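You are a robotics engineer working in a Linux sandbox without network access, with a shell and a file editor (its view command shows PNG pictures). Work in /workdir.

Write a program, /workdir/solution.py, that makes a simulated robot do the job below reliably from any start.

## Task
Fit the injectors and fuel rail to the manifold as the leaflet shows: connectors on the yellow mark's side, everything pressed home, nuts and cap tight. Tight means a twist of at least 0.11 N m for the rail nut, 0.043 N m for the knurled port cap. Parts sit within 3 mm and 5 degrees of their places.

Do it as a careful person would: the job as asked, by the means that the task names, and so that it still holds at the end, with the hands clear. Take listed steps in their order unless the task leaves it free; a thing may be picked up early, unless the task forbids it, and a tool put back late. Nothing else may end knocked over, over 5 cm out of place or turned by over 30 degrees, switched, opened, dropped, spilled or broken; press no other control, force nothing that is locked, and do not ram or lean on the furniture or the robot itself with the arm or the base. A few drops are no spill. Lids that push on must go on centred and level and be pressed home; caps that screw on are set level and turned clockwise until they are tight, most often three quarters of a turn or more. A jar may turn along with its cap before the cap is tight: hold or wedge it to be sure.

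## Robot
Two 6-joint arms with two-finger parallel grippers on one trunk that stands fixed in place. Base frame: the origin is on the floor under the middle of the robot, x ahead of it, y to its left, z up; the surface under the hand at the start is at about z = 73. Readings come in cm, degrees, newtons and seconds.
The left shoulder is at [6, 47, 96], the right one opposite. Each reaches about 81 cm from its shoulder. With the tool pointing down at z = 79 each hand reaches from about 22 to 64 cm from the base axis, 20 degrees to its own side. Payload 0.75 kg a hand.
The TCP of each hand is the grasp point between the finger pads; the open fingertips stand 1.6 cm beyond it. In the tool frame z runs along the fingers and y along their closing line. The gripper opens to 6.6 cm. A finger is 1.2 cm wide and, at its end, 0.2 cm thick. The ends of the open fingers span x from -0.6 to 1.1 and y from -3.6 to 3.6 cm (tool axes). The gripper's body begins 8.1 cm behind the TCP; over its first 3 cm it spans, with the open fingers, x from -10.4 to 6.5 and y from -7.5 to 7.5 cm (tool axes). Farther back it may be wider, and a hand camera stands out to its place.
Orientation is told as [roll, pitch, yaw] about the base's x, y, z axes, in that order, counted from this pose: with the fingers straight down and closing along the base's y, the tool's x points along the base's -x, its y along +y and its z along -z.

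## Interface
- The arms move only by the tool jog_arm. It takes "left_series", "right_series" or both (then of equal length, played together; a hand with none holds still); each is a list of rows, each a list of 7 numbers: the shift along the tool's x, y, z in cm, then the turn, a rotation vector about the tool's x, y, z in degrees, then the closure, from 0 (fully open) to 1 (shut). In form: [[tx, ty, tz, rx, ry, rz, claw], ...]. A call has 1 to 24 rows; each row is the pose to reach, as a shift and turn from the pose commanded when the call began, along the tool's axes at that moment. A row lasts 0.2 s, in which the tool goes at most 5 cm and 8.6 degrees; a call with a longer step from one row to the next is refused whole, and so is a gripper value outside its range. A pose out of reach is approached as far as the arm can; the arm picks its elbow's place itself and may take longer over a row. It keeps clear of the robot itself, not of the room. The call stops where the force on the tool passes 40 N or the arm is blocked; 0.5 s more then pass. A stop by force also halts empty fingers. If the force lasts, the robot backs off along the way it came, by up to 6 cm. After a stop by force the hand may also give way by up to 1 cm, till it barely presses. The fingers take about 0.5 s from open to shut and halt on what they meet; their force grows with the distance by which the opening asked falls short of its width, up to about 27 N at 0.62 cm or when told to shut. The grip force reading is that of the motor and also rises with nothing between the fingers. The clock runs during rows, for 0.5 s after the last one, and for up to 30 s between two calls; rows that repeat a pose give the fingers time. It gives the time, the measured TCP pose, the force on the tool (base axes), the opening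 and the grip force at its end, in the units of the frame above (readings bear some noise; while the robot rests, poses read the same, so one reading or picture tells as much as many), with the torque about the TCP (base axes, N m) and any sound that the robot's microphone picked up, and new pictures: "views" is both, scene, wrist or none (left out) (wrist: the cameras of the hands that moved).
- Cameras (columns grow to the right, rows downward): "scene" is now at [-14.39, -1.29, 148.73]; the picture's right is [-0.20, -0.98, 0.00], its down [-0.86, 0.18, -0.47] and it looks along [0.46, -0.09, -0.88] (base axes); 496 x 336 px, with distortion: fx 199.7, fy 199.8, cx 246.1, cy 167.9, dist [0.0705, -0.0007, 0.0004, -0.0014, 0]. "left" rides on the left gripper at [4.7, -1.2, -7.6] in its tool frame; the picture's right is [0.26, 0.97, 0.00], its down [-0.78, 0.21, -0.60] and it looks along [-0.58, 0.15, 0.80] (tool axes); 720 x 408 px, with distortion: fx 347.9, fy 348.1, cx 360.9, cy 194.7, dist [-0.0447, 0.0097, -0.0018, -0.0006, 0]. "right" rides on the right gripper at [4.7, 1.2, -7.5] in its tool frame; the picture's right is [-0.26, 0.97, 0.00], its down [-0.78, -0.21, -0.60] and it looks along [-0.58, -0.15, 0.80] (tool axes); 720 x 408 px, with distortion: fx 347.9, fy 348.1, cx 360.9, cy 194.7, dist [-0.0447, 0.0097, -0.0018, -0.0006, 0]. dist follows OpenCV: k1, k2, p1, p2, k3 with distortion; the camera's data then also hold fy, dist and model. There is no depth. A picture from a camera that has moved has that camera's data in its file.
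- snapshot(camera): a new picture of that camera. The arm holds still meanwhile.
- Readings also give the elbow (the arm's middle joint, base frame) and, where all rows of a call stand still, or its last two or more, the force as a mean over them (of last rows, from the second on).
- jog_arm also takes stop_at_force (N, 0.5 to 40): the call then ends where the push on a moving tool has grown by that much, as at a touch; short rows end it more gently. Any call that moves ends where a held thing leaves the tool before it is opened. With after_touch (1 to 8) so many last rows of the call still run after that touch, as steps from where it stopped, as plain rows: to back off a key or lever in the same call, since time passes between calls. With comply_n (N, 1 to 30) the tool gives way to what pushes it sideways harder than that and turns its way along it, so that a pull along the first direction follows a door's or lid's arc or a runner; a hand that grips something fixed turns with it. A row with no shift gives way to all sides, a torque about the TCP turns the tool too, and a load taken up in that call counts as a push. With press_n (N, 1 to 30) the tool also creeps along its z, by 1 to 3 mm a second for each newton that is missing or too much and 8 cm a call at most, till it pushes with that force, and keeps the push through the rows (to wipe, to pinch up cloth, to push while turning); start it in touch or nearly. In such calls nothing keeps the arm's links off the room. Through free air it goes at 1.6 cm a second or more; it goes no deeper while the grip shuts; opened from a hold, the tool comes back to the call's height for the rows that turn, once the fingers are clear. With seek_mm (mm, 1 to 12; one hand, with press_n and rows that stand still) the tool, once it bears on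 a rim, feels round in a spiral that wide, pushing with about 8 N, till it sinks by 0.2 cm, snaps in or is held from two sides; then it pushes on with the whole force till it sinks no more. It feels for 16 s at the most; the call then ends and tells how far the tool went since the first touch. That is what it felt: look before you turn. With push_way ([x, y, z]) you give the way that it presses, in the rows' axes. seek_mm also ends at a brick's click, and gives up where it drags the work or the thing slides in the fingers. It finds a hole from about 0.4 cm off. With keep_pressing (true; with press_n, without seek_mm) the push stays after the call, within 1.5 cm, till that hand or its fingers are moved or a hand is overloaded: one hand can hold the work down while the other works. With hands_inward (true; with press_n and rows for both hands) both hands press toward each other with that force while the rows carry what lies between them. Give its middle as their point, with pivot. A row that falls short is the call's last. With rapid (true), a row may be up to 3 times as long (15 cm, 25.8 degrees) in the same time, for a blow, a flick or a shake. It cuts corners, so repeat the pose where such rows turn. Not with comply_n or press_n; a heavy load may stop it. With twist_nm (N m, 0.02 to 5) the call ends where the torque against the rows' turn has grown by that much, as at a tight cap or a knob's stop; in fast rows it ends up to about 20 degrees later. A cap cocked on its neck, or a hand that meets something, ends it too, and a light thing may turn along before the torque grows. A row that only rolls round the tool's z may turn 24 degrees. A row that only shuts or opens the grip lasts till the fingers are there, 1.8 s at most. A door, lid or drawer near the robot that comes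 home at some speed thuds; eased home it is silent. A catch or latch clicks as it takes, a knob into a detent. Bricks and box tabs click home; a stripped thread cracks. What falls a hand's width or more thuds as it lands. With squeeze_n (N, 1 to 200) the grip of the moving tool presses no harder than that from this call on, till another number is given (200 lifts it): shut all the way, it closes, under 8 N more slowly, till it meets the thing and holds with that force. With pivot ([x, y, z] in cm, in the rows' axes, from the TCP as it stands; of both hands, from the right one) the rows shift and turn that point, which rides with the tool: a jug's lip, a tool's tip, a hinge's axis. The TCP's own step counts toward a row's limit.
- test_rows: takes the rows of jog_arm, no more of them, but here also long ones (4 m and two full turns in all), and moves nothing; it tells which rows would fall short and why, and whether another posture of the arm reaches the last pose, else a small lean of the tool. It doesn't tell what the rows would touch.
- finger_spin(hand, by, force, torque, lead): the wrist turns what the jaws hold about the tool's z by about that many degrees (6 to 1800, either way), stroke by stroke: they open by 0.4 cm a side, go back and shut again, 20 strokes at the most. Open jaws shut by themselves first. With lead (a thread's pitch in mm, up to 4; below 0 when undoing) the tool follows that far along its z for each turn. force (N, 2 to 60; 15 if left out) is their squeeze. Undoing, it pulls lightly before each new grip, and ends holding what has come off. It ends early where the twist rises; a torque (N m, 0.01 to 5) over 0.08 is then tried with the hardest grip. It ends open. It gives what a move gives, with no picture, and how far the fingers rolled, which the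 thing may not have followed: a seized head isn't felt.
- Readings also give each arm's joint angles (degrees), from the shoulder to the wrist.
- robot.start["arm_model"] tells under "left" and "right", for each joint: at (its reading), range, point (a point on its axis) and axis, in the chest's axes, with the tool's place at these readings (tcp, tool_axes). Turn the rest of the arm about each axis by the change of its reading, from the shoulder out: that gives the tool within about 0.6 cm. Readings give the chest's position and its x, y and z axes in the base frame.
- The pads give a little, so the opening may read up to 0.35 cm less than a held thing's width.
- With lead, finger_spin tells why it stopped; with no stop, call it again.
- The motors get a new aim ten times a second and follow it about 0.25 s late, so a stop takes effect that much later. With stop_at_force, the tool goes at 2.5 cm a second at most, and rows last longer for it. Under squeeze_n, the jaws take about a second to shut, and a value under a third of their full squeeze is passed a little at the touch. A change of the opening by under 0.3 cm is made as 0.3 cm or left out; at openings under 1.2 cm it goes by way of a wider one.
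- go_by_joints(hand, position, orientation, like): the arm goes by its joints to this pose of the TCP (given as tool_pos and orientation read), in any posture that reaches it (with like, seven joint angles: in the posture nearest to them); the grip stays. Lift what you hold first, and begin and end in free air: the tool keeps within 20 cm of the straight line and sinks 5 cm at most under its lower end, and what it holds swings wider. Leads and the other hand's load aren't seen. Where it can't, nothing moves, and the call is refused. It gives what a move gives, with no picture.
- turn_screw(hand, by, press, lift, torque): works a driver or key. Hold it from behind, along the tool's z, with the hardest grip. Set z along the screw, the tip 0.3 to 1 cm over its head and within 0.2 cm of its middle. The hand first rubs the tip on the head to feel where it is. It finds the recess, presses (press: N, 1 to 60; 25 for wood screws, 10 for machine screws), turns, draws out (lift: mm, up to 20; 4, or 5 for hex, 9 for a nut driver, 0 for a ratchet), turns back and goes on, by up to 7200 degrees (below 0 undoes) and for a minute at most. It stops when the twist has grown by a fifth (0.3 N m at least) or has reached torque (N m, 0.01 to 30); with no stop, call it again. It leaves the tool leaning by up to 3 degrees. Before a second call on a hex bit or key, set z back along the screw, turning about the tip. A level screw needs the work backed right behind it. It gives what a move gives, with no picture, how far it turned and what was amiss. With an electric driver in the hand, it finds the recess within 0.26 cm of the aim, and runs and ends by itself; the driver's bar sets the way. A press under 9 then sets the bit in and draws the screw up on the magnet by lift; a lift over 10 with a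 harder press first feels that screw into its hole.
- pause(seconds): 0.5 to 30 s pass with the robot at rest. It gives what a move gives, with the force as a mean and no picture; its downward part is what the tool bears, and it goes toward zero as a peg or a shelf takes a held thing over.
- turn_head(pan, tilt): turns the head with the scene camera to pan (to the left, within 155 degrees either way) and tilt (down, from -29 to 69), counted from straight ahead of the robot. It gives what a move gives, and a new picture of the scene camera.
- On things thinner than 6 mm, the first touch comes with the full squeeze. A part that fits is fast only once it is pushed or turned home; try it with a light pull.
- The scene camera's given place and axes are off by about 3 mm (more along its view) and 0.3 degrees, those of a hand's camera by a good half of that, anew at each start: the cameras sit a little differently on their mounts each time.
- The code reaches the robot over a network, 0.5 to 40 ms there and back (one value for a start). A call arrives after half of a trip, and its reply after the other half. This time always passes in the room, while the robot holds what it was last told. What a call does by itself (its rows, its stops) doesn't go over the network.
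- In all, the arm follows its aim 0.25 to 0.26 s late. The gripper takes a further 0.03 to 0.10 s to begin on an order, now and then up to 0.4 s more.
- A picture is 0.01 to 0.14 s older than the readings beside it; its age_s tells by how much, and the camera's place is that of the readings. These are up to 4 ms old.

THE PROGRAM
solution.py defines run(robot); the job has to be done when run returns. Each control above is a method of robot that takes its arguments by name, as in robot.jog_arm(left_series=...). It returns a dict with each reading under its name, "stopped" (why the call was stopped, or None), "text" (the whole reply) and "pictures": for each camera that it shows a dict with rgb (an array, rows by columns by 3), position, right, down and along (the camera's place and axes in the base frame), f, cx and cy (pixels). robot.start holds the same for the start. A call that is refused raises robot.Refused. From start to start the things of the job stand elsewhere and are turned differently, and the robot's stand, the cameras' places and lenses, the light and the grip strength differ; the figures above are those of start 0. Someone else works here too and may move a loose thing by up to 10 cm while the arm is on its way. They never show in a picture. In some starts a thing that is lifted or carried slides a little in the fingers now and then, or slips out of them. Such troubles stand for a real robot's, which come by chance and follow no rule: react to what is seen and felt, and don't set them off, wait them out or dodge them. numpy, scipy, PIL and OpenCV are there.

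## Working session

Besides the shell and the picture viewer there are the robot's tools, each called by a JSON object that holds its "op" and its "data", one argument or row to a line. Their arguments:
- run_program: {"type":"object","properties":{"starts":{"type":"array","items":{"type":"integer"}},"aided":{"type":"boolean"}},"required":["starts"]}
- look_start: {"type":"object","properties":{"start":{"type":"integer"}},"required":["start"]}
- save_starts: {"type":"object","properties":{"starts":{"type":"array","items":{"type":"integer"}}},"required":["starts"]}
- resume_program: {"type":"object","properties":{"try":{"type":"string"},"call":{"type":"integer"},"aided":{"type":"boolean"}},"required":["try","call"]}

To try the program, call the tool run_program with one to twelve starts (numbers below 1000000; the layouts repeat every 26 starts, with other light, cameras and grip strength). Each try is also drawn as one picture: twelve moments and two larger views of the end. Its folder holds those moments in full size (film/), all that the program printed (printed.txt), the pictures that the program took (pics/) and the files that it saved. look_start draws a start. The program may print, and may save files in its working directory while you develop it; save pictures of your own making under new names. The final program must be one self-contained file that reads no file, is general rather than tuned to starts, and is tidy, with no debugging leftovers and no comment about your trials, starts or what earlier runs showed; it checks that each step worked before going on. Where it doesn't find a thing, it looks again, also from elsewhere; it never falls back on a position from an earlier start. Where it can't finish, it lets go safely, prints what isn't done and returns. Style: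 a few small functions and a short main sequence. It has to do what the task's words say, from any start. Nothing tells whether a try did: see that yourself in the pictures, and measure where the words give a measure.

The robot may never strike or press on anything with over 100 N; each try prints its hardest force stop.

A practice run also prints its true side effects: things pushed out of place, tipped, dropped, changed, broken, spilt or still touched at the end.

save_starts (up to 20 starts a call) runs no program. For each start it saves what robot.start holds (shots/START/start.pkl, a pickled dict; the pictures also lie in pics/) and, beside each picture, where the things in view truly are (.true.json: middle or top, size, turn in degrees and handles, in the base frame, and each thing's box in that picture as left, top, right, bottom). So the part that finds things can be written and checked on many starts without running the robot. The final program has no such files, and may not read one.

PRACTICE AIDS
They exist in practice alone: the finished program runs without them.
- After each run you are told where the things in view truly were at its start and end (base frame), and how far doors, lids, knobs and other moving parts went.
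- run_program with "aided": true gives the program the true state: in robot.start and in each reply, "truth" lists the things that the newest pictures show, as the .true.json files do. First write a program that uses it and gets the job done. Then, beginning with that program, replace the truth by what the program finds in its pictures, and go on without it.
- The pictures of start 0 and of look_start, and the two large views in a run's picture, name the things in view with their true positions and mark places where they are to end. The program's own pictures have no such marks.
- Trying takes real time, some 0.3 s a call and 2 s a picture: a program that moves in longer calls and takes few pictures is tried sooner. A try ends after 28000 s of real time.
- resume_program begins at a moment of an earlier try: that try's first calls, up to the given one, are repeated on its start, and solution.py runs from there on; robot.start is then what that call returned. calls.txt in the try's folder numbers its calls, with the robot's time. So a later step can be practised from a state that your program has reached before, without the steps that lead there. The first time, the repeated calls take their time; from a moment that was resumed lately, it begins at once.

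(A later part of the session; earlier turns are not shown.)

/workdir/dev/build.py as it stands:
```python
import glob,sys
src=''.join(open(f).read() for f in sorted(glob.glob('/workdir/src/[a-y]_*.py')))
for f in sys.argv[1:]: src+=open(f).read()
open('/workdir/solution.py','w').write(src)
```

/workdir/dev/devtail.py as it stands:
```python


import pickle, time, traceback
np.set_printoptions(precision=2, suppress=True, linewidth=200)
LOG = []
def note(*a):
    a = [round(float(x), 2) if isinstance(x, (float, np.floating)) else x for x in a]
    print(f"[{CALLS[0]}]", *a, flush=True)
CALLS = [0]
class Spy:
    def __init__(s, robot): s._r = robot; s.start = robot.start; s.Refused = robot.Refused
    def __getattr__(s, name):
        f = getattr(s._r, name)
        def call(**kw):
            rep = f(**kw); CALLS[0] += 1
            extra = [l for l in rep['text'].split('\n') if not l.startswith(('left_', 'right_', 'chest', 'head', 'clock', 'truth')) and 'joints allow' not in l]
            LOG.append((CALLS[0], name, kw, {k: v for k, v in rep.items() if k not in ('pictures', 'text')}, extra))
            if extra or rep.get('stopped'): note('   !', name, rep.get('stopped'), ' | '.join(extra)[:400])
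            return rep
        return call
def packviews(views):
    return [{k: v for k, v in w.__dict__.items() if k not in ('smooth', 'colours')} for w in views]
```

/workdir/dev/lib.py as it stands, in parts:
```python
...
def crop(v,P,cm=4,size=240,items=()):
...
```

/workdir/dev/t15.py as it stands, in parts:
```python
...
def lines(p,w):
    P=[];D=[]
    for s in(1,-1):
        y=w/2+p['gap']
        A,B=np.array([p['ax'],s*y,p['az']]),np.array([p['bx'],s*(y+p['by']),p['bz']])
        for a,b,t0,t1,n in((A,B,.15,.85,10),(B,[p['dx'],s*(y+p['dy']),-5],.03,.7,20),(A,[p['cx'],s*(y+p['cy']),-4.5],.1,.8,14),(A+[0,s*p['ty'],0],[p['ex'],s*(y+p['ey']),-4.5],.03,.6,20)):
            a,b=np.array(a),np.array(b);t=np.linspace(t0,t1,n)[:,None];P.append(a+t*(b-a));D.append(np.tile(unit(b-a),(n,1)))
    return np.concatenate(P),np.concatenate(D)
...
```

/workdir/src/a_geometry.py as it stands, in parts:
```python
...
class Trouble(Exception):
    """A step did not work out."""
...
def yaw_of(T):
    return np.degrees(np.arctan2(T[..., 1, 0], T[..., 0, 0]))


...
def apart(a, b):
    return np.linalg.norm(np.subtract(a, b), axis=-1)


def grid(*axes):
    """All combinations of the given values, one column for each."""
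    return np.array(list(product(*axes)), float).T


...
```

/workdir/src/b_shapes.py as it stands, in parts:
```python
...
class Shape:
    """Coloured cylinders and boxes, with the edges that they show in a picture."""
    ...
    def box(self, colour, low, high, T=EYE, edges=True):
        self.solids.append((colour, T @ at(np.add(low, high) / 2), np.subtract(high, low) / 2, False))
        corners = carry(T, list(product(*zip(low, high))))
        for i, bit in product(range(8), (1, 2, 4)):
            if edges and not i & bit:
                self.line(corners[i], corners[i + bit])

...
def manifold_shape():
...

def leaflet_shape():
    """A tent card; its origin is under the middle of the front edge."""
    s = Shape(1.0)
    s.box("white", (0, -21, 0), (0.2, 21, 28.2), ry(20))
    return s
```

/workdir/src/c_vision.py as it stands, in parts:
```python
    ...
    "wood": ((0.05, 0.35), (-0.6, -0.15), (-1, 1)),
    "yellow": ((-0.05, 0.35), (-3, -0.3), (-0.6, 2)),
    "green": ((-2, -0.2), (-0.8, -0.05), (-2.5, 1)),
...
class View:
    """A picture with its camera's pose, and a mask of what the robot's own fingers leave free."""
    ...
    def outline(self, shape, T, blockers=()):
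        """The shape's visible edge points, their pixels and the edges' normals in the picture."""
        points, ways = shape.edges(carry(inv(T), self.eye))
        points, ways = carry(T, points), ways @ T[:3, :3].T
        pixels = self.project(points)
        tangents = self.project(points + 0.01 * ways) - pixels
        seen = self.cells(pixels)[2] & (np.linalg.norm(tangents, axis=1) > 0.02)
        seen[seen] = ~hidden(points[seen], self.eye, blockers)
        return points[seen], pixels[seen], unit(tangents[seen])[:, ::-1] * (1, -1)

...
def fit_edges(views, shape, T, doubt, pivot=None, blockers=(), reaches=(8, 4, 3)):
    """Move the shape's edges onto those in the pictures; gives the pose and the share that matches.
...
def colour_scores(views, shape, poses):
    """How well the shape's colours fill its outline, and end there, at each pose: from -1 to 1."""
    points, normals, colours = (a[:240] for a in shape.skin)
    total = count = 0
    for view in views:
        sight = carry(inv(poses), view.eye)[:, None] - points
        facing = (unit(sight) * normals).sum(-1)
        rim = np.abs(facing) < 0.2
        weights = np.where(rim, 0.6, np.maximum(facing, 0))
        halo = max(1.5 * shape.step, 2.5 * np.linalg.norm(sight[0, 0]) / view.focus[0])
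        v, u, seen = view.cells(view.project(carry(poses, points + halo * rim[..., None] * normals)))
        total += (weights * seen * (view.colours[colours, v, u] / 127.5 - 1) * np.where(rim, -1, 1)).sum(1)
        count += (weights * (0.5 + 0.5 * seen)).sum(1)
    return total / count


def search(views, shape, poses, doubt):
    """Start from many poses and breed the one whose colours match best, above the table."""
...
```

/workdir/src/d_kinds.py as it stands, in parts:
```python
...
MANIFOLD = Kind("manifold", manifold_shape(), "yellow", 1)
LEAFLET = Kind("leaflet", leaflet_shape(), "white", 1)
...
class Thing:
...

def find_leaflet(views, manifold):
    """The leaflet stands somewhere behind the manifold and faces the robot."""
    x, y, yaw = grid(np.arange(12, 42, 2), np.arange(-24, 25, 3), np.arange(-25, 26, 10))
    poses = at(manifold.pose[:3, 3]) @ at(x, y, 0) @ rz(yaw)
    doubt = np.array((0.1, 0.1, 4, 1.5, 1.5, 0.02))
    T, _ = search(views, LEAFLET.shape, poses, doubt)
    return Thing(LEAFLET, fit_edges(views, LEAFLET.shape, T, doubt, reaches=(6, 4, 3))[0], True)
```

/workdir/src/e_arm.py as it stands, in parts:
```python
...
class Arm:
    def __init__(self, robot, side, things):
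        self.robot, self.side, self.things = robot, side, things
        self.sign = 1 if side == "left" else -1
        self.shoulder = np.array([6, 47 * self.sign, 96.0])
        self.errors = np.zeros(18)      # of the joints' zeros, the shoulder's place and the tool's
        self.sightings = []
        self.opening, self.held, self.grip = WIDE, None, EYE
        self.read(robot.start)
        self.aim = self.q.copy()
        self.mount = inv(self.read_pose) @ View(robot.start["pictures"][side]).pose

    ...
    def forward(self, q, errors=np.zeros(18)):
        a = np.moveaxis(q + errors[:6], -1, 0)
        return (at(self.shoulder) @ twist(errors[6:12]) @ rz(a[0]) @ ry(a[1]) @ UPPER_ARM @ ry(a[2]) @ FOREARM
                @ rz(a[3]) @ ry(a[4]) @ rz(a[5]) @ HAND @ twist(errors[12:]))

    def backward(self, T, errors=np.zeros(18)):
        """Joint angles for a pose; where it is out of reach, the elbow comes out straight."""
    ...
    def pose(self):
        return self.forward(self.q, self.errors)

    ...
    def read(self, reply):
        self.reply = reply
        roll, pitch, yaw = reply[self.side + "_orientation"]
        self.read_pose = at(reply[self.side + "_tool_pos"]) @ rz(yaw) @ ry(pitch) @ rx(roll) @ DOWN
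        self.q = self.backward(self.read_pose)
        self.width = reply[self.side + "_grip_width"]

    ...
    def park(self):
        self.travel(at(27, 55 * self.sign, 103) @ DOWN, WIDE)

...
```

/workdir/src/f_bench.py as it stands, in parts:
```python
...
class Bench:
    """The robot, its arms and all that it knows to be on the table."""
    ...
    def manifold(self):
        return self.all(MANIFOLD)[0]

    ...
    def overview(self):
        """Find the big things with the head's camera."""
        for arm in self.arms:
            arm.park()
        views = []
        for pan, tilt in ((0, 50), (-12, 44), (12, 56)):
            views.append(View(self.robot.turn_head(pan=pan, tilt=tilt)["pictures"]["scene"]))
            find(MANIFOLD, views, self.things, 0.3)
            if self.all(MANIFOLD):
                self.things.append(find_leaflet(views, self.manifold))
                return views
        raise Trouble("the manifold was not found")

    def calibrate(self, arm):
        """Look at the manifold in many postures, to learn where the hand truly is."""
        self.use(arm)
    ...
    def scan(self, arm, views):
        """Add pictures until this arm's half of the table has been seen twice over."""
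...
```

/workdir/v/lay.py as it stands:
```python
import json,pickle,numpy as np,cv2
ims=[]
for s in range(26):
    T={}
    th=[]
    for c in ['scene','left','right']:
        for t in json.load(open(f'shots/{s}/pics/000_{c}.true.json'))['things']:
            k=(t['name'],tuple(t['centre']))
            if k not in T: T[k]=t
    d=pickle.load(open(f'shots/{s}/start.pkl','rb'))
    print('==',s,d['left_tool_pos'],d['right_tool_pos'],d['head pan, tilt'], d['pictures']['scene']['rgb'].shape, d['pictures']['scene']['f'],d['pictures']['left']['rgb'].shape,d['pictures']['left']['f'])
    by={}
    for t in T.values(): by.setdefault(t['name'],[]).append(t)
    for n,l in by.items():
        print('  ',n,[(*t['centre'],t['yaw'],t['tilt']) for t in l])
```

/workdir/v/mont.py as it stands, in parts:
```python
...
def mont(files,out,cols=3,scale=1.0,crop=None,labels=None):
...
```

View /workdir/v/a.png

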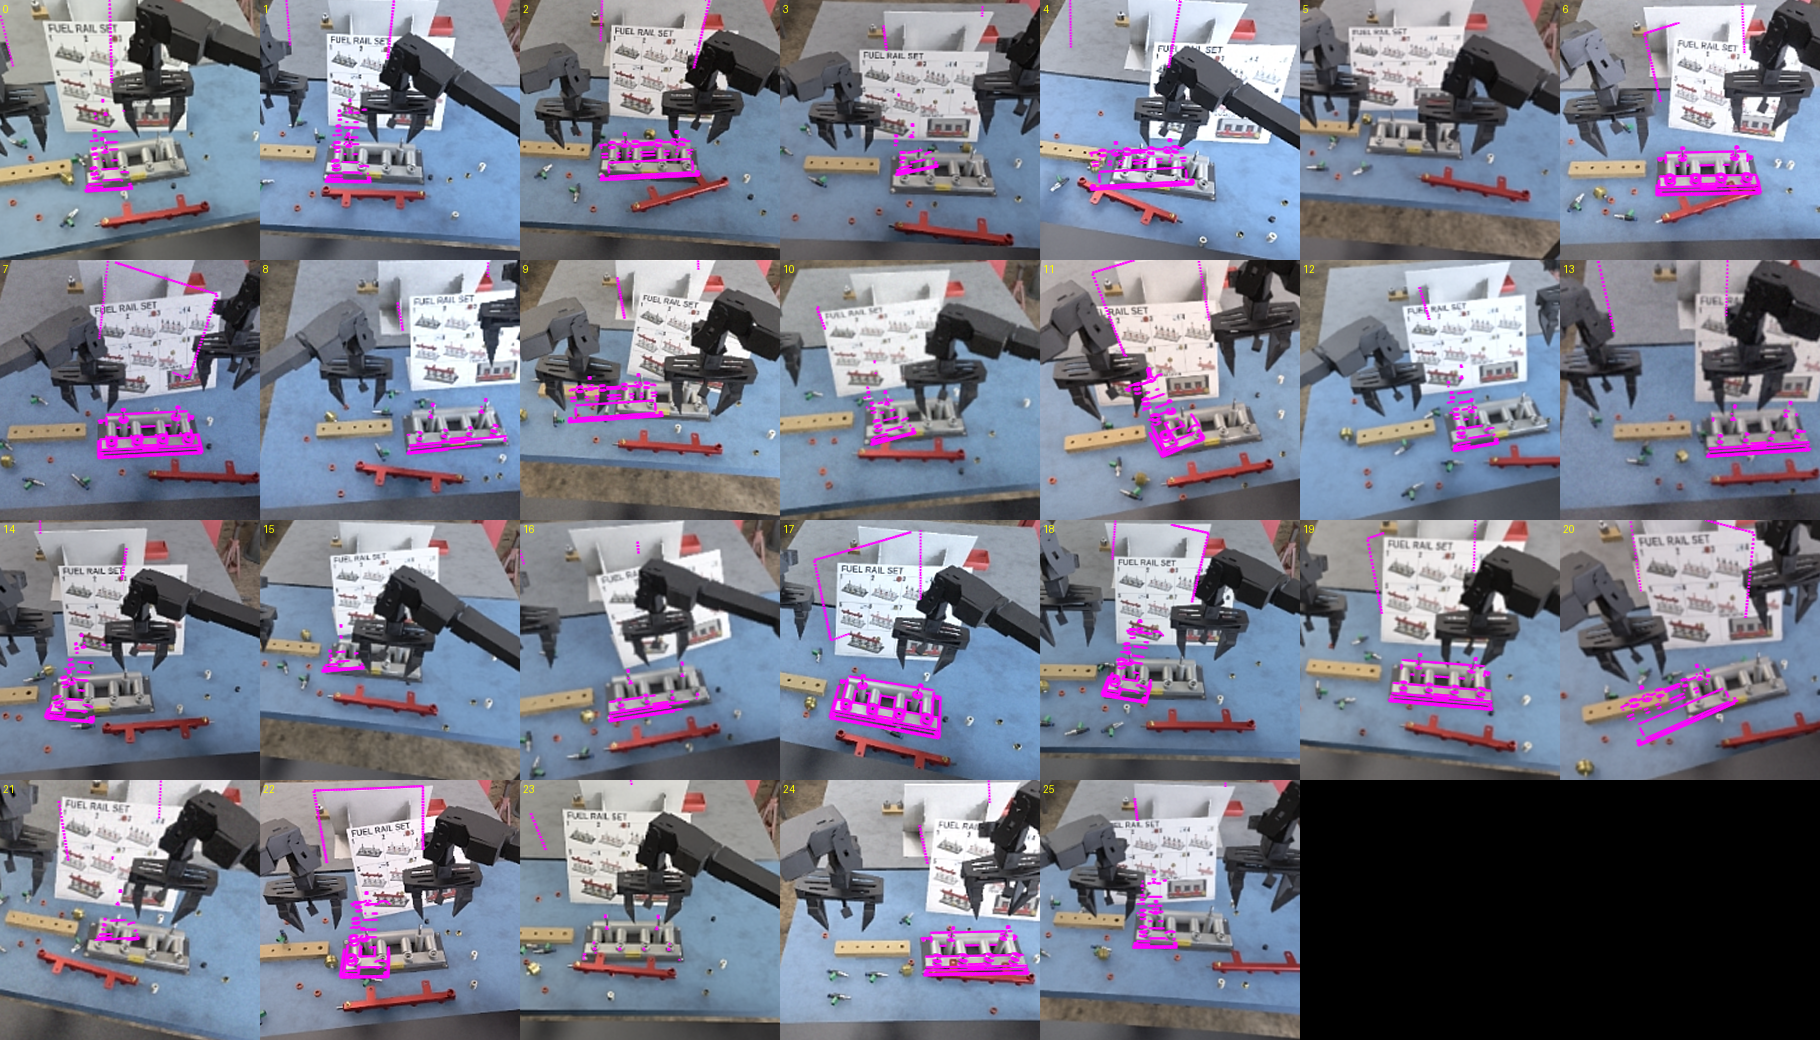

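```bash
cd /workdir && python3 v/lay.py | head -120; cat v/mont.py; ls runs/006_start17 runs/006_start17/pics | head -30
```

```text
== 0 [31.04, 16.88, 106.26] [34.14, -8.82, 103.38] [-11.5, 61.9] (336, 496, 3) 199.7 (408, 720, 3) 347.9
   orange injector seal [(60.0, 28.0, 73.5, 131.0, 0), (43.3, 33.1, 73.5, -151.0, 0), (33.9, 38.0, 73.5, 87.0, 0), (36.5, 25.8, 73.5, 62.0, 0)]
   rail spacer [(39.1, 0.3, 74.2, 111.0, 0), (54.2, -47.1, 74.2, -170.0, 0)]
   red fuel rail [(31.6, -6.9, 75.3, -91.0, 0)]
   tested injector [(55.3, 13.2, 74.1, 17.0, 98), (33.8, 16.5, 73.9, 26.0, 90), (67.5, 31.4, 73.9, 122.0, 90), (62.7, 41.2, 73.9, -62.0, 90)]
   rail nut [(60.4, -26.1, 73.5, -149.0, 0), (49.3, -28.5, 73.5, 35.0, 0)]
   pressure regulator [(48.0, 16.7, 75.0, 168.0, 107)]
   knurled port cap [(39.8, -15.3, 73.8, 169.0, 0)]
   drilled board [(53.0, 27.5, 74.2, -90.0, 0)]
== 1 [35.59, 21.81, 104.95] [35.01, -3.92, 102.17] [3.6, 53.8] (336, 496, 3) 222.7 (408, 720, 3) 347.9
   orange injector seal [(37.0, 18.9, 73.5, -4.0, 0), (62.6, 33.9, 73.5, 52.0, 0), (43.2, 47.0, 73.5, 120.0, 0)]
   rail spacer [(50.8, -35.3, 74.2, -143.0, 0), (31.6, -24.3, 74.2, 178.0, 0)]
   red fuel rail [(35.0, -1.1, 75.3, 92.0, 0)]
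   tested injector [(39.2, 35.0, 73.9, -4.0, 90), (62.7, 8.9, 73.9, 54.0, 90), (68.9, 29.7, 73.9, -175.0, 90), (62.7, 20.3, 73.9, 89.0, 90)]
   rail nut [(45.5, -24.8, 73.5, 132.0, 0), (47.7, -30.7, 73.5, 147.0, 0)]
   pressure regulator [(45.2, 45.5, 75.1, 127.0, 90)]
   knurled port cap [(45.9, -18.5, 73.8, 14.0, 0)]
   drilled board [(53.0, 32.5, 74.2, -90.0, 0)]
== 2 [32.82, 12.97, 100.05] [32.98, -12.45, 103.85] [3.5, 53.3] (336, 496, 3) 230.4 (408, 720, 3) 347.9
   orange injector seal [(31.0, 11.5, 73.5, -48.0, 0), (62.4, 20.4, 73.5, -122.0, 0), (72.8, 34.6, 73.5, -98.0, 0), (43.1, 20.9, 73.5, 72.0, 0)]
   rail spacer [(66.7, -27.3, 74.2, 27.0, 0), (45.1, -35.8, 74.2, -26.0, 0)]
   red fuel rail [(38.4, -13.0, 75.3, -68.0, 0)]
   tested injector [(36.2, 18.1, 73.9, -110.0, 90), (43.4, 28.6, 73.9, 34.0, 90), (62.1, 12.7, 73.9, 85.0, 90), (40.5, 42.7, 73.9, -175.0, 90)]
   rail nut [(61.3, -29.3, 73.5, 34.0, 0), (33.4, -38.8, 73.5, 131.0, 0)]
   pressure regulator [(62.1, -5.2, 75.1, -178.0, 90)]
   knurled port cap [(38.5, -36.1, 73.8, 151.0, 0)]
   drilled board [(53.0, 27.5, 74.2, -90.0, 0)]
== 3 [33.65, 10.67, 100.02] [28.89, -20.4, 111.13] [1.9, 49.1] (336, 496, 3) 211.3 (408, 720, 3) 347.9
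   orange injector seal [(31.4, 4.4, 73.5, -171.0, 0), (34.4, -4.7, 73.5, -1.0, 0), (28.8, 28.5, 73.5, -100.0, 0), (28.2, 12.1, 73.5, 79.0, 0)]
   rail spacer [(33.8, -47.4, 74.2, -21.0, 0), (51.0, -40.5, 74.2, -138.0, 0)]
   red fuel rail [(26.7, -15.4, 75.3, -95.0, 0)]
   tested injector [(42.1, 24.1, 73.9, 134.0, 90), (64.5, 33.3, 73.9, -85.0, 90), (55.7, -13.2, 73.9, -7.0, 92), (53.4, 38.7, 73.9, -54.0, 90)]
   rail nut [(37.8, -37.7, 73.5, 157.0, 0), (34.7, -12.4, 73.5, 120.0, 0)]
   pressure regulator [(56.5, -24.5, 75.1, 79.0, 90)]
   knurled port cap [(27.7, -44.8, 73.8, -61.0, 0)]
   drilled board [(48.0, 17.5, 74.2, -90.0, 0)]
== 4 [42.25, 37.08, 105.16] [35.08, -3.22, 99.93] [10.2, 54.0] (336, 496, 3) 224.4 (408, 720, 3) 347.9
   orange injector seal [(28.3, 37.3, 73.5, -31.0, 0), (56.1, 33.5, 73.5, -63.0, 0), (36.9, 37.3, 73.5, 31.0, 0)]
   rail spacer [(23.8, -17.1, 74.2, -42.0, 0), (28.4, -35.4, 74.2, 46.0, 0)]
   red fuel rail [(30.4, 5.1, 75.3, 75.0, 0)]
   tested injector [(40.3, 43.8, 73.9, -76.0, 90), (55.0, 42.9, 73.9, 160.0, 90), (36.4, 27.4, 73.9, -145.0, 90), (47.6, 9.9, 74.7, 88.0, 61)]
   rail nut [(41.2, -41.3, 73.5, -67.0, 0), (28.4, -27.8, 73.5, -111.0, 0)]
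   pressure regulator [(43.4, 16.9, 75.1, 113.0, 90)]
   knurled port cap [(34.6, -36.7, 73.8, -164.0, 0)]
   drilled board [(48.8, 26.5, 74.2, -89.0, 0)]
   leaflet [(72.8, -17.7, 86.3, -85.0, 0)]
== 5 [31.1, 16.82, 108.23] [27.78, -7.6, 107.14] [5.2, 46.4] (336, 496, 3) 182.6 (408, 720, 3) 347.9
   orange injector seal [(42.4, 23.6, 73.5, 44.0, 0), (71.9, 30.9, 73.5, 177.0, 0), (54.3, 40.6, 73.5, 4.0, 0), (51.3, 34.4, 73.5, 105.0, 0)]
   rail spacer [(53.7, -25.3, 74.2, 88.0, 0), (72.1, -22.0, 74.2, 13.0, 0)]
   red fuel rail [(43.2, -17.9, 75.3, -97.0, 0)]
   tested injector [(46.3, 16.7, 73.9, -165.0, 90), (45.8, 30.7, 73.9, 163.0, 90), (56.6, 28.7, 73.9, -129.0, 90), (44.3, 40.1, 73.9, -48.0, 90)]
   rail nut [(62.7, -23.1, 73.5, -167.0, 0)]
   pressure regulator [(67.9, 18.3, 75.1, 0.0, 90)]
   knurled port cap [(67.8, -24.2, 73.8, -154.0, 0)]
== 6 [26.9, 10.46, 107.62] [31.1, -16.71, 109.12] [-1.2, 52.7] (336, 496, 3) 231.3 (408, 720, 3) 347.9
   orange injector seal [(39.3, 13.4, 73.5, -103.0, 0), (61.6, 37.4, 73.5, -31.0, 0), (32.3, 21.4, 73.5, 105.0, 0), (36.2, 20.2, 73.5, 68.0, 0)]
   rail spacer [(49.1, -33.7, 74.2, 15.0, 0), (48.3, -37.9, 74.2, -171.0, 0)]
   red fuel rail [(34.8, -9.0, 75.3, -72.0, 0)]
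   tested injector [(44.1, 40.8, 73.9, 94.0, 90), (69.1, 18.1, 73.9, 107.0, 90), (35.1, 29.8, 73.9, 43.0, 90), (30.9, 15.0, 73.9, 150.0, 90)]
   rail nut [(38.8, -35.5, 73.5, 61.0, 0), (31.7, -42.5, 73.5, -134.0, 0)]
   pressure regulator [(38.2, 23.6, 75.1, -131.0, 90)]
   knurled port cap [(54.2, -19.5, 73.8, 89.0, 0)]
   drilled board [(48.0, 22.5, 74.2, -90.0, 0)]
== 7 [34.76, 5.44, 99.92] [34.78, -23.13, 105.1] [-3.2, 56.1] (336, 496, 3) 237.4 (408, 720, 3) 347.9
   orange injector seal [(32.2, -0.8, 73.5, 95.0, 0), (56.5, 9.9, 73.5, 120.0, 0), (37.9, 21.0, 73.5, 0.0, 0), (32.6, 37.6, 73.5, 151.0, 0)]
   rail spacer [(55.1, -13.7, 74.2, 51.0, 0), (49.9, -30.9, 74.2, -145.0, 0)]
   red fuel rail [(30.5, -23.6, 75.3, -96.0, 0)]
   tested injector [(43.5, 36.0, 73.9, -62.0, 90), (62.9, 27.7, 73.9, -55.0, 90), (30.1, 10.9, 73.9, 115.0, 90), (29.3, 25.3, 73.9, -39.0, 90)]
   rail nut [(41.4, -50.2, 73.5, -33.0, 0)]
   pressure regulator [(37.1, 33.3, 75.1, -100.0, 90)]
   knurled port cap [(40.2, -28.9, 73.8, 23.0, 0)]
   drilled board [(48.0, 22.5, 74.2, -90.0, 0)]
== 8 [35.08, 2.97, 99.9] [32.18, -26.64, 112.28] [-4.5, 54.6] (336, 496, 3) 189.5 (408, 720, 3) 347.9
   orange injector seal [(34.2, 14.3, 73.5, 27.0, 0), (45.6, 23.0, 73.5, 158.0, 0), (58.7, 10.6, 73.5, 68.0, 0)]
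   rail spacer [(32.8, -37.1, 74.2, 31.0, 0), (31.1, -49.4, 74.2, -16.0, 0)]
   red fuel rail [(27.1, -8.7, 75.3, 78.0, 0)]
   tested injector [(63.6, -6.8, 73.9, -26.0, 90), (39.0, -1.2, 73.9, 91.0, 90), (58.3, -17.3, 73.9, -18.0, 90), (55.7, -2.2, 73.9, 146.0, 90)]
   rail nut [(27.6, -35.3, 73.5, 8.0, 0)]
   pressure regulator [(53.2, 15.4, 75.1, 71.0, 78)]
   knurled port cap [(38.0, -56.2, 73.8, 83.0, 0)]
   drilled board [(48.0, 7.5, 74.2, -90.0, 0)]
== 9 [26.93, 10.5, 106.63] [26.38, -11.64, 108.24] [4.2, 47.5] (336, 496, 3) 239.9 (408, 720, 3) 347.9
   orange injector seal [(51.6, 14.1, 73.5, 138.0, 0), (52.0, 19.0, 73.5, -12.0, 0), (42.4, 11.5, 73.5, 117.0, 0), (56.7, 14.3, 73.5, 55.0, 0)]
   rail spacer [(48.4, -14.8, 74.2, -157.0, 0), (48.3, -44.2, 74.2, -6.0, 0)]
   red fuel rail [(42.4, -10.8, 75.3, -90.0, 0)]
   tested injector [(53.6, 8.1, 73.9, 71.0, 90), (74.3, 27.3, 73.9, 146.0, 90), (50.5, 25.2, 73.9, 83.0, 90), (69.8, 36.1, 73.9, 162.0, 90)]
   rail nut [(41.5, -38.3, 73.5, 122.0, 0), (62.1, -37.4, 73.5, -53.0, 0)]
   pressure regulator [(50.0, 37.6, 75.1, 168.0, 90)]
   knurled port cap [(57.2, -27.9, 73.8, -130.0, 0)]
== 10 [37.33, 24.91, 107.53] [27.47, -8.83, 105.61] [-5.7, 42.2] (336, 496, 3) 209.2 (408, 720, 3) 347.9
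   orange injector seal [(46.2, 27.3, 73.5, -69.0, 0), (35.3, 22.6, 73.5, -51.0, 0), (31.0, 20.3, 73.5, 54.0, 0), (45.6, 20.7, 73.5, 100.0, 0)]
   rail spacer [(62.0, -21.4, 74.2, 111.0, 0), (54.2, -44.7, 74.2, -123.0, 0)]
   red fuel rail [(39.1, -2.4, 75.3, -97.0, 0)]
   tested injector [(66.0, 30.5, 73.9, -34.0, 90), (35.7, 39.2, 73.9, 61.0, 90), (57.6, 43.7, 73.9, 6.0, 90), (61.3, 12.3, 73.9, -20.0, 90)]
   rail nut [(34.3, -22.5, 73.5, 2.0, 0)]
   pressure regulator [(45.2, 40.0, 75.1, 36.0, 90)]
   knurled port cap [(30.9, -16.8, 73.8, -121.0, 0)]
   drilled board [(53.0, 27.5, 74.2, -90.0, 0)]
== 11 [27.98, 6.88, 106.73] [29.61, -19.31, 111.6] [-11.4, 56.1] (336, 496, 3) 241.8 (408, 720, 3) 347.9
   orange injector seal [(36.2, 33.1, 73.5, 17.0, 0), (23.1, -2.9, 73.5, -111.0, 0), (57.1, 7.6, 73.5, -48.0, 0), (57.2, -11.9, 73.5, 14.0, 0)]
   rail spacer [(46.9, -40.5, 74.2, 128.0, 0), (63.1, -46.1, 74.2, 18.0, 0)]
   red fuel rail [(29.8, -14.1, 75.3, -90.0, 0)]
   tested injector [(37.1, 15.4, 73.9, -115.0, 90), (54.8, 17.3, 73.9, 74.0, 90), (27.7, 10.8, 73.9, 127.0, 90), (55.1, 1.4, 74.1, 93.0, 90)]
   rail nut [(23.6, -21.4, 73.5, 77.0, 0), (31.8, -36.0, 73.5, 79.0, 0)]
   pressure regulator [(30.8, 8.1, 75.0, -18.0, 107)]
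   knurled port cap [(57.7, -35.8, 73.8, 52.0, 0)]
   drilled board [(48.0, 17.5, 74.2, -90.0, 0)]
== 12 [34.96, 4.21, 99.92] [35.84, -34.2, 112.61] [-12.1, 49.4] (336, 496, 3) 216.1 (408, 720, 3) 347.9
   orange injector seal [(26.8, -2.9, 73.5, 178.0, 0), (31.5, 16.6, 73.5, -177.0, 0), (66.0, 21.4, 73.5, -75.0, 0), (35.9, 17.0, 73.5, -18.0, 0)]
   rail spacer [(32.7, -58.4, 74.2, 179.0, 0), (38.7, -46.5, 74.2, -66.0, 0)]
   red fuel rail [(29.6, -33.6, 75.3, -101.0, 0)]
   tested injector [(26.2, 4.2, 73.9, 3.0, 90), (42.5, 6.1, 73.9, -171.0, 90), (32.1, -7.8, 73.9, -31.0, 90), (53.7, -5.2, 73.9, -129.0, 90)]
   rail nut [(43.2, -42.9, 73.5, -159.0, 0), (57.9, -25.5, 73.5, 84.0, 0)]
   pressure regulator [(50.2, 22.9, 75.1, -180.0, 90)]
   knurled port cap [(49.8, -56.2, 73.8, -130.0, 0)]
   drilled board [(48.0, 7.5, 74.2, -90.0, 0)]
== 13 [32.85, 12.8, 102.44] [26.01, -12.63, 107.17] [-4.5, 61.3] (336, 496, 3) 185.2 (408, 720, 3) 347.9
   orange injector seal [(55.3, 19.0, 73.5, 106.0, 0), (27.4, 0.0, 73.5, 120.0, 0), (54.1, 1.4, 73.5, 72.0, 0), (29.7, 6.2, 73.5, -22.0, 0)]
   rail spacer [(35.9, -22.2, 74.2, -13.0, 0), (30.0, -49.9, 74.2, 80.0, 0)]
   red fuel rail [(29.8, -24.1, 75.3, -90.0, 0)]
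import sys
from PIL import Image, ImageDraw
def mont(files,out,cols=3,scale=1.0,crop=None,labels=None):
    ims=[Image.open(f).convert('RGB') if isinstance(f,str) else Image.fromarray(f) for f in files]
    if crop: ims=[i.crop(crop) for i in ims]
    ims=[i.resize((int(i.width*scale),int(i.height*scale)),Image.LANCZOS) for i in ims]
    w=max(i.width for i in ims);h=max(i.height for i in ims)
    rows=(len(ims)+cols-1)//cols
    M=Image.new('RGB',(w*cols,h*rows))
    for k,i in enumerate(ims):
        M.paste(i,((k%cols)*w,(k//cols)*h))
        lab=labels[k] if labels else (files[k][-28:] if isinstance(files[k],str) else str(k))
        ImageDraw.Draw(M).text(((k%cols)*w+3,(k//cols)*h+3),lab,fill=(255,255,0))
    M.save(out)
if __name__=='__main__':
    mont(sys.argv[4:],sys.argv[1],int(sys.argv[2]),float(sys.argv[3]))
runs/006_start17:
calls.txt
film
film.png
log.pkl
pics
printed.txt
solution.py

runs/006_start17/pics:
000_left.json
000_left.png
000_right.json
000_right.png
000_scene.json
000_scene.png
050_right.json
050_right.png
051_right.json
051_right.png
053_right.json
053_right.png
054_right.json
054_right.png
055_right.json
055_right.png
056_right.json
056_right.png
058_right.json
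058_right.pngException ignored on flushing sys.stdout:
BrokenPipeError: [Errno 32] Broken pipe
```

```bash
cd /workdir && python3 - <<'E'
import re
p='src/c_vision.py';s=open(p).read()
s=s.replace('"yellow": ((-0.05, 0.35), (-3, -0.3), (-0.6, 2)),','"yellow": ((-0.05, 0.35), (-3, -0.35), (-0.6, 2)),')
open(p,'w').write(s)
p='src/b_shapes.py';s=open(p).read()
s=s[:s.index('def leaflet_shape')]+'''def leaflet_shape(height=28.2):
    """The front of a tent card; its origin is under the middle of the front edge."""
    s = Shape(1.0)
    s.box("white", (0, -21, 0), (0.2, 21, height), ry(20))
    return s


def leaflet_foot_shape():
    """The foot of the card with a strip of the table before and beside it."""
    s = leaflet_shape(2.5)
    s.lines.clear()
    s.box("table", (-2.5, -21, 0), (0, 21, 0.01), edges=False)
    for side in (-1, 1):
        s.box("table", (0, side * 23.5 - 2.5, 0), (3, side * 23.5 + 2.5, 0.01), edges=False)
    return s
'''
open(p,'w').write(s)
p='src/d_kinds.py';s=open(p).read()
s=s[:s.index('def find_leaflet')]+'''def find_upright(views, shape, xs, ys):
    """Search the table for a big thing that roughly faces the robot; gives its pose and score."""
    x, y, yaw = grid(xs, ys, np.arange(-24, 25, 12))
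    poses = at(x, y, TABLE) @ rz(yaw)
    scores = np.concatenate([colour_scores(views, shape, part) for part in np.array_split(poses, 10)])
    return search(views, shape, poses[np.argsort(-scores)[:200]], np.array((0.01, 0.01, 5, 1.2, 1.2, 0.01)))
'''
open(p,'w').write(s)
p='src/c_vision.py';s=open(p).read()
s=s.replace("rim = np.abs(facing) < 0.2\n","rim = (np.abs(facing) < 0.2) & (colours > 0)\n")
open(p,'w').write(s)
E
cat > dev/t22.py <<'E'
exec(open('/workdir/dev/lib.py').read())
ims=[];foot=leaflet_foot_shape()
for s in range(26):
    r=pickle.load(open(f'shots/{s}/start.pkl','rb'));v=View(r['pictures']['scene']);t=time.time()
    T,sc=find_upright([v],MANIFOLD.shape,np.arange(28,68,2),np.arange(-40,31,2.5))
    T,m=fit_edges([v],MANIFOLD.shape,T,(0.01,0.01,3,1,1,0.01),reaches=(5,3))
    L,s2=find_upright([v],foot,T[0,3]+np.arange(12,40,1.5),T[1,3]+np.arange(-25,26,3))
    print(s,T[:3,3],round(yaw_of(T)),round(sc,2),round(m,2),L[:3,3]-T[:3,3],round(yaw_of(L)),round(s2,2),round(time.time()-t,1))
    ims.append(crop(v,[60,-5,80],45,260,[(MANIFOLD.shape,T),(LEAFLET.shape,L)]))
mont(ims,'v/a.png',7)
E
python3 dev/t22.py
```

```text
0 [46.98 -4.78 72.99] 0 0.63 0.7 [20.04  0.24  0.03] -10 0.37 0.3
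1 [46.22 -0.05 73.  ] 0 0.62 0.7 [22.16 -3.69 -0.01] 0 0.43 0.3
2 [47.38 -5.   73.01] 0 0.63 0.67 [25.67 -6.88 -0.01] -5 0.16 0.3
3 [71.07 -9.24 72.98] 11 0.73 0.0 [35.12 -8.3   0.02] -12 0.17 0.3
4 [42.14 -4.5  72.99] 0 0.63 0.69 [ 22.2  -13.93  -0.  ] 5 0.63 0.3
5 [58.01  0.48 72.99] -1 0.47 0.0 [44.44 10.15  0.01] -1 0.24 0.3
6 [ 71.64 -21.32  73.01] -8 0.69 0.53 [28.02  4.23 -0.01] 27 0.22 0.3
7 [ 41.31 -10.06  73.03] 0 0.63 0.69 [22.54 -6.87 -0.02] 9 0.46 0.3
8 [ 71.5  -31.99  73.01] -10 0.69 0.0 [25.42  4.49 -0.02] 16 0.33 0.3
9 [56.62 -9.52 72.97] 1 0.47 0.66 [38.    0.7   0.02] -11 0.04 0.3
10 [47.36 -5.49 72.99] 0 0.67 0.66 [20.14 19.75 -0.  ] 7 0.37 0.3
11 [ 41.79 -15.01  72.98] 0 0.63 0.68 [21.16 23.01  0.04] -7 0.39 0.3
12 [ 71.42 -29.89  72.97] 10 0.69 0.0 [28.76 -2.41  0.01] -29 0.26 0.3
13 [ 41.84 -24.74  73.  ] 0 0.59 0.65 [17.92 -3.45 -0.01] -5 0.45 0.3
14 [41.67  5.68 73.01] 0 0.68 0.69 [22.99 -5.62 -0.02] -10 0.41 0.3
15 [56.11  0.01 72.98] 0 0.18 0.64 [32.83 22.06  0.05] -6 0.14 0.3
16 [42.02 -4.97 73.  ] -1 0.73 0.67 [ 21.71 -11.1    0.01] 11 0.73 0.3
17 [36.17 -0.26 73.01] 0 0.7 0.7 [25.52  3.73 -0.02] 3 0.56 0.3
18 [47.57 -0.06 73.01] 0 0.61 0.69 [22.85  5.19 -0.01] -5 0.34 0.3
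19 [46.93 -9.49 73.03] 0 0.66 0.67 [23.25  1.13 -0.01] 2 0.27 0.3
20 [ 42.25 -14.98  73.  ] -1 0.63 0.66 [24.12 -0.74 -0.  ] -12 0.32 0.3
21 [46.65 -9.4  73.03] 0 0.67 0.69 [21.59 14.42 -0.05] -1 0.47 0.3
22 [41.98 -4.92 73.  ] 0 0.68 0.7 [ 24.37 -10.94  -0.  ] 6 0.25 0.3
23 [46.57  1.22 73.  ] 0 0.66 0.71 [24.17 24.54  0.  ] 1 0.27 0.3
24 [ 41.61 -24.94  73.  ] 0 0.57 0.7 [21.89 -6.51  0.03] -10 0.61 0.3
25 [51.95 -9.64 73.  ] 0 0.7 0.68 [19.16  7.26  0.  ] 8 0.38 0.3
```

```bash
cd /workdir && python3 - <<'E'
p='src/b_shapes.py';s=open(p).read()
s=s[:s.index('def leaflet_foot_shape')]+'''def with_table(s, front, side, back):
    """The shape with a strip of the table before it and at either side."""
    s.box("table", (front - 3, -side, 0), (front, side, 0.01), edges=False)
    for y in (-side - 5, side):
        s.box("table", (front, y, 0), (back, y + 5, 0.01), edges=False)
    return s
'''
open(p,'w').write(s)
p='src/c_vision.py';s=open(p).read()
s=s.replace("(np.linalg.norm(tangents, axis=1) > 0.02)","(np.linalg.norm(tangents, axis=1) * apart(points, self.eye) > 0.002 * self.focus[0])")
open(p,'w').write(s)
E
sed -i 's/foot=leaflet_foot_shape()/foot=with_table(leaflet_shape(2.5),0,21,3);man=with_table(manifold_shape(),-3.4,16.4,11)/; s/find_upright(\[v\],MANIFOLD.shape/find_upright([v],man/' dev/t22.py; python3 dev/t22.py
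```

```text
0 [46.98 -4.78 73.01] 0 0.66 0.7 [20.76  2.76 -0.02] -11 0.44 0.3
1 [46.22 -0.13 73.  ] 0 0.65 0.7 [21.77 -2.68  0.02] -3 0.45 0.3
2 [47.39 -4.97 72.99] -1 0.67 0.68 [26.01 -5.89  0.03] -4 0.23 0.3
3 [ 41.83 -15.05  72.99] 0 0.72 0.69 [20.51  6.78  0.02] 0 0.49 0.3
4 [42.14 -4.51 73.01] 0 0.65 0.7 [ 21.94 -12.42   0.  ] 6 0.75 0.3
5 [56.9   0.4  72.97] -1 0.56 0.64 [43.77 11.9   0.02] -7 0.11 0.3
6 [ 66.22 -20.9   73.01] -17 0.64 0.47 [33.31  5.91 -0.03] 25 0.11 0.3
7 [ 41.32 -10.05  73.03] 0 0.69 0.7 [23.78 -9.69 -0.02] 9 0.54 0.3
8 [ 42.16 -24.99  72.99] 0 0.73 0.7 [24.42 -8.25  0.02] -1 0.79 0.3
9 [56.59 -9.55 73.01] 1 0.54 0.66 [38.43  3.11 -0.02] -15 -0.01 0.3
10 [47.36 -5.54 72.99] 0 0.59 0.65 [20.9  25.33  0.  ] 0 0.44 0.3
11 [ 41.77 -15.01  72.99] 0 0.73 0.68 [20.31 10.59 -0.01] -4 0.5 0.3
12 [ 42.32 -24.72  73.03] 0 0.72 0.67 [23.18  2.51 -0.03] -2 0.66 0.3
13 [ 41.98 -24.41  73.02] 0 0.68 0.64 [18.11 -4.18 -0.01] -5 0.47 0.3
14 [41.67  5.54 73.  ] 0 0.69 0.69 [ 22.91 -10.35  -0.01] -5 0.46 0.3
15 [56.18 -0.03 73.  ] 0 0.49 0.6 [39.76 16.77  0.01] 24 0.08 0.3
16 [42.24 -4.81 73.  ] -1 0.7 0.68 [ 22.09 -12.58  -0.02] 11 0.68 0.3
17 [36.18 -0.21 73.  ] 0 0.72 0.69 [25.64  2.01  0.01] 6 0.66 0.3
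18 [47.58 -0.07 72.99] 0 0.7 0.7 [24.3  12.04  0.  ] -8 0.39 0.3
19 [46.94 -9.52 73.  ] 0 0.7 0.67 [23.58 10.91  0.  ] -5 0.35 0.3
20 [ 42.33 -14.9   73.  ] 0 0.69 0.66 [24.13 -2.46  0.  ] -12 0.38 0.3
21 [46.67 -9.42 73.01] 0 0.72 0.7 [22.14 11.87 -0.01] 2 0.59 0.3
22 [42.01 -4.85 72.99] 0 0.66 0.7 [23.71  0.07 -0.  ] 4 0.33 0.3
23 [46.67  0.84 73.02] 0 0.57 0.7 [31.24 23.27 -0.03] -36 0.38 0.3
24 [ 67.24 -26.8   73.  ] -18 0.53 0.49 [26.69 11.74 -0.  ] 10 0.2 0.3
25 [51.93 -9.62 73.01] 0 0.69 0.69 [19.37  7.19  0.  ] 8 0.45 0.3
```

```bash
cd /workdir && df -h . | tail -1 && python3 - <<'E'
p='src/d_kinds.py';s=open(p).read()
s+='''

def find_manifold(views):
    """The manifold's pose, and how well its edges match there."""
    shape, doubt = with_table(manifold_shape(), -3.4, 16.4, 11), (0.01, 0.01, 3, 1, 1, 0.01)
    poses = [find_upright(views, shape, np.arange(x, x + 9, 2), np.arange(-45, 46, 2.5))[0] for x in (28, 38, 48, 58)]
    return max((fit_edges(views, MANIFOLD.shape, T, doubt, reaches=(5, 3)) for T in poses), key=lambda fit: fit[1])


def find_leaflet(views, manifold):
    """The pose of the leaflet, which stands somewhere behind the manifold, and its score."""
    x, y, _ = manifold.pose[:3, 3]
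    foot = with_table(leaflet_shape(2.5), 0, 21, 3)
    return find_upright(views, foot, x + np.arange(14, 36, 1.5), y + np.arange(-30, 31, 3))
'''
open(p,'w').write(s)
p='src/f_bench.py';s=open(p).read()
a=s.index('        views = []\n        for pan');b=s.index('        raise Trouble("the manifold was not found")')
s=s[:a]+'''        for pan, tilt in ((0, 50), (-12, 44), (12, 56)):
            views = [View(self.robot.turn_head(pan=pan, tilt=tilt)["pictures"]["scene"])]
            T, match = find_manifold(views)
            if match > 0.56:
                self.things.append(Thing(MANIFOLD, T, True))
                L, score = find_leaflet(views, self.manifold)
                note("overview", T[:3, 3], match, L[:3, 3], yaw_of(L), score)
                self.things.append(Thing(LEAFLET, L, True))
                return views
'''+s[b:]
open(p,'w').write(s)
E
cat > dev/run1.py <<'E'


def run(robot):
    robot = Spy(robot); out = {}
    try:
        t0 = time.process_time()
        b = Bench(robot)
        out['scene'] = packviews(b.overview())
        for arm in b.arms:
            views = b.calibrate(arm)
            b.scan(arm, views)
            for v in views: v.pose = arm.forward(v.q, arm.errors) @ arm.mount
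            out[arm.side] = dict(views=packviews(views), errors=arm.errors, mount=arm.mount, sightings=arm.sightings)
            note('cpu', time.process_time() - t0, 'clock', arm.reply['clock'])
        out['things'] = [(t.kind.name, t.pose) for t in b.things]
        arm.park()
    except Exception:
        traceback.print_exc()
    out['log'] = LOG
    pickle.dump(out, open('out.pkl', 'wb'))
E
python3 dev/build.py dev/devtail.py dev/run1.py; python3 -c "import solution"
```

```text
/dev/vda        252G  2.4G   79G   3% /
```

{"op": "run_program", "data": {
  "starts": [0,8]
}}

```text
start 0: the program ran to its end; ended at 12 s after 5 calls; force stops 0; side effects: none; picture: runs/007_start0/film.png
truly, at the start (base frame, cm): orange injector seal middle [60.0, 28.0, 73.5], turned 131.0 degrees; orange injector seal middle [43.3, 33.1, 73.5], turned -151.0 degrees; orange injector seal middle [33.9, 38.0, 73.5], turned 87.0 degrees; orange injector seal middle [36.5, 25.8, 73.5], turned 62.0 degrees; rail spacer middle [39.1, 0.3, 74.2], turned 111.0 degrees; rail spacer middle [54.2, -47.1, 74.2], turned -170.0 degrees; red fuel rail middle [31.6, -6.9, 75.3], turned -91.0 degrees; tested injector middle [55.3, 13.2, 74.1], turned 17.0 degrees; tested injector middle [33.8, 16.5, 73.9], turned 26.0 degrees; tested injector middle [67.5, 31.4, 73.9], turned 122.0 degrees; tested injector middle [62.7, 41.2, 73.9], turned -62.0 degrees; rail nut middle [60.4, -26.1, 73.5], turned -149.0 degrees; rail nut middle [49.3, -28.5, 73.5], turned 35.0 degrees; pressure regulator middle [48.0, 16.7, 75.0], turned 168.0 degrees; knurled port cap middle [39.8, -15.3, 73.8], turned 169.0 degrees; drilled board middle [53.0, 27.5, 74.2], turned -90.0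 degrees
truly, at the end (base frame, cm): orange injector seal middle [60.0, 28.0, 73.5], turned 131.0 degrees; orange injector seal middle [33.9, 38.0, 73.5], turned 87.0 degrees; rail spacer middle [39.1, 0.3, 74.2], turned 111.0 degrees; rail spacer middle [54.2, -47.1, 74.2], turned -170.0 degrees; red fuel rail middle [31.6, -6.9, 75.3], turned -91.0 degrees; tested injector middle [55.3, 13.2, 74.1], turned 17.0 degrees; tested injector middle [33.8, 16.5, 73.9], turned 26.0 degrees; tested injector middle [67.5, 31.4, 73.9], turned 122.0 degrees; tested injector middle [62.7, 41.2, 73.9], turned -62.0 degrees; pressure regulator middle [48.0, 16.7, 75.0], turned 168.0 degrees; knurled port cap middle [39.8, -15.3, 73.8], turned 169.0 degrees; drilled board middle [53.0, 27.5, 74.2], turned -90.0 degrees; leaflet middle [75.9, -5.9, 86.3], turned -100.0 degrees
[3] overview [46.9  -4.81 73.01] 0.69 [67.3  -3.53 73.03] -9.68 0.54
[5]    ! snapshot None taken
Traceback (most recent call last):
  File "solution.py", line 989, in run
    views = b.calibrate(arm)
  File "solution.py", line 926, in calibrate
    views.append(arm.snap())
                 ~~~~~~~~^^
  File "solution.py", line 821, in snap
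    self.read(self.robot.snapshot(camera=self.side))
    ~~~~~~~~~^^^^^^^^^^^^^^^^^^^^^^^^^^^^^^^^^^^^^^^
  File "solution.py", line 750, in read
    roll, pitch, yaw = reply[self.side + "_orientation"]
                       ~~~~~^^^^^^^^^^^^^^^^^^^^^^^^^^^^
KeyError: 'left_orientation'

start 8: the program ran to its end; ended at 14 s after 5 calls; force stops 0; side effects: none; picture: runs/007_start8/film.png
truly, at the start (base frame, cm): orange injector seal middle [34.2, 14.3, 73.5], turned 27.0 degrees; orange injector seal middle [45.6, 23.0, 73.5], turned 158.0 degrees; orange injector seal middle [58.7, 10.6, 73.5], turned 68.0 degrees; rail spacer middle [32.8, -37.1, 74.2], turned 31.0 degrees; rail spacer middle [31.1, -49.4, 74.2], turned -16.0 degrees; red fuel rail middle [27.1, -8.7, 75.3], turned 78.0 degrees; tested injector middle [63.6, -6.8, 73.9], turned -26.0 degrees; tested injector middle [39.0, -1.2, 73.9], turned 91.0 degrees; tested injector middle [58.3, -17.3, 73.9], turned -18.0 degrees; tested injector middle [55.7, -2.2, 73.9], turned 146.0 degrees; rail nut middle [27.6, -35.3, 73.5], turned 8.0 degrees; pressure regulator middle [53.2, 15.4, 75.1], turned 71.0 degrees; knurled port cap middle [38.0, -56.2, 73.8], turned 83.0 degrees; drilled board middle [48.0, 7.5, 74.2], turned -90.0 degrees
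truly, at the end (base frame, cm): rail spacer middle [32.8, -37.1, 74.2], turned 31.0 degrees; rail spacer middle [31.1, -49.4, 74.2], turned -16.0 degrees; red fuel rail middle [27.1, -8.7, 75.3], turned 78.0 degrees; tested injector middle [39.0, -1.2, 73.9], turned 91.0 degrees; tested injector middle [58.3, -17.3, 73.9], turned -18.0 degrees; rail nut middle [27.6, -35.3, 73.5], turned 8.0 degrees; pressure regulator middle [53.2, 15.4, 75.1], turned 71.0 degrees; knurled port cap middle [38.0, -56.2, 73.8], turned 83.0 degrees; drilled board middle [48.0, 7.5, 74.2], turned -90.0 degrees; leaflet middle [75.6, -34.2, 86.3], turned -89.0 degrees
[3] overview [ 42.14 -24.93  73.  ] 0.69 [ 66.24 -33.93  73.  ] -0.41 0.83
[5]    ! snapshot None taken
Traceback (most recent call last):
  File "solution.py", line 989, in run
    views = b.calibrate(arm)
  File "solution.py", line 926, in calibrate
    views.append(arm.snap())
                 ~~~~~~~~^^
  File "solution.py", line 821, in snap
    self.read(self.robot.snapshot(camera=self.side))
    ~~~~~~~~~^^^^^^^^^^^^^^^^^^^^^^^^^^^^^^^^^^^^^^^
  File "solution.py", line 750, in read
    roll, pitch, yaw = reply[self.side + "_orientation"]
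                       ~~~~~^^^^^^^^^^^^^^^^^^^^^^^^^^^^
KeyError: 'left_orientation'
```

```bash
cd /workdir && python3 - <<'E'
p='src/e_arm.py';s=open(p).read()
s=s.replace('''        self.read(self.robot.snapshot(camera=self.side))
        view = View(self.reply["pictures"][self.side])
''','''        view = View(self.robot.snapshot(camera=self.side)["pictures"][self.side])
        note("snapdiff", self.backward(view.pose @ inv(self.nominal)) - self.q)
''')
s=s.replace("self.mount = inv(self.read_pose)","self.mount = self.nominal = inv(self.read_pose)")
open(p,'w').write(s)
p='dev/devtail.py';s=open(p).read()
s=s.replace("'clock', 'truth'))","'clock', 'truth', 'taken'))")
open(p,'w').write(s)
E
python3 dev/build.py dev/devtail.py dev/run1.py
```

```text
(no output)
```

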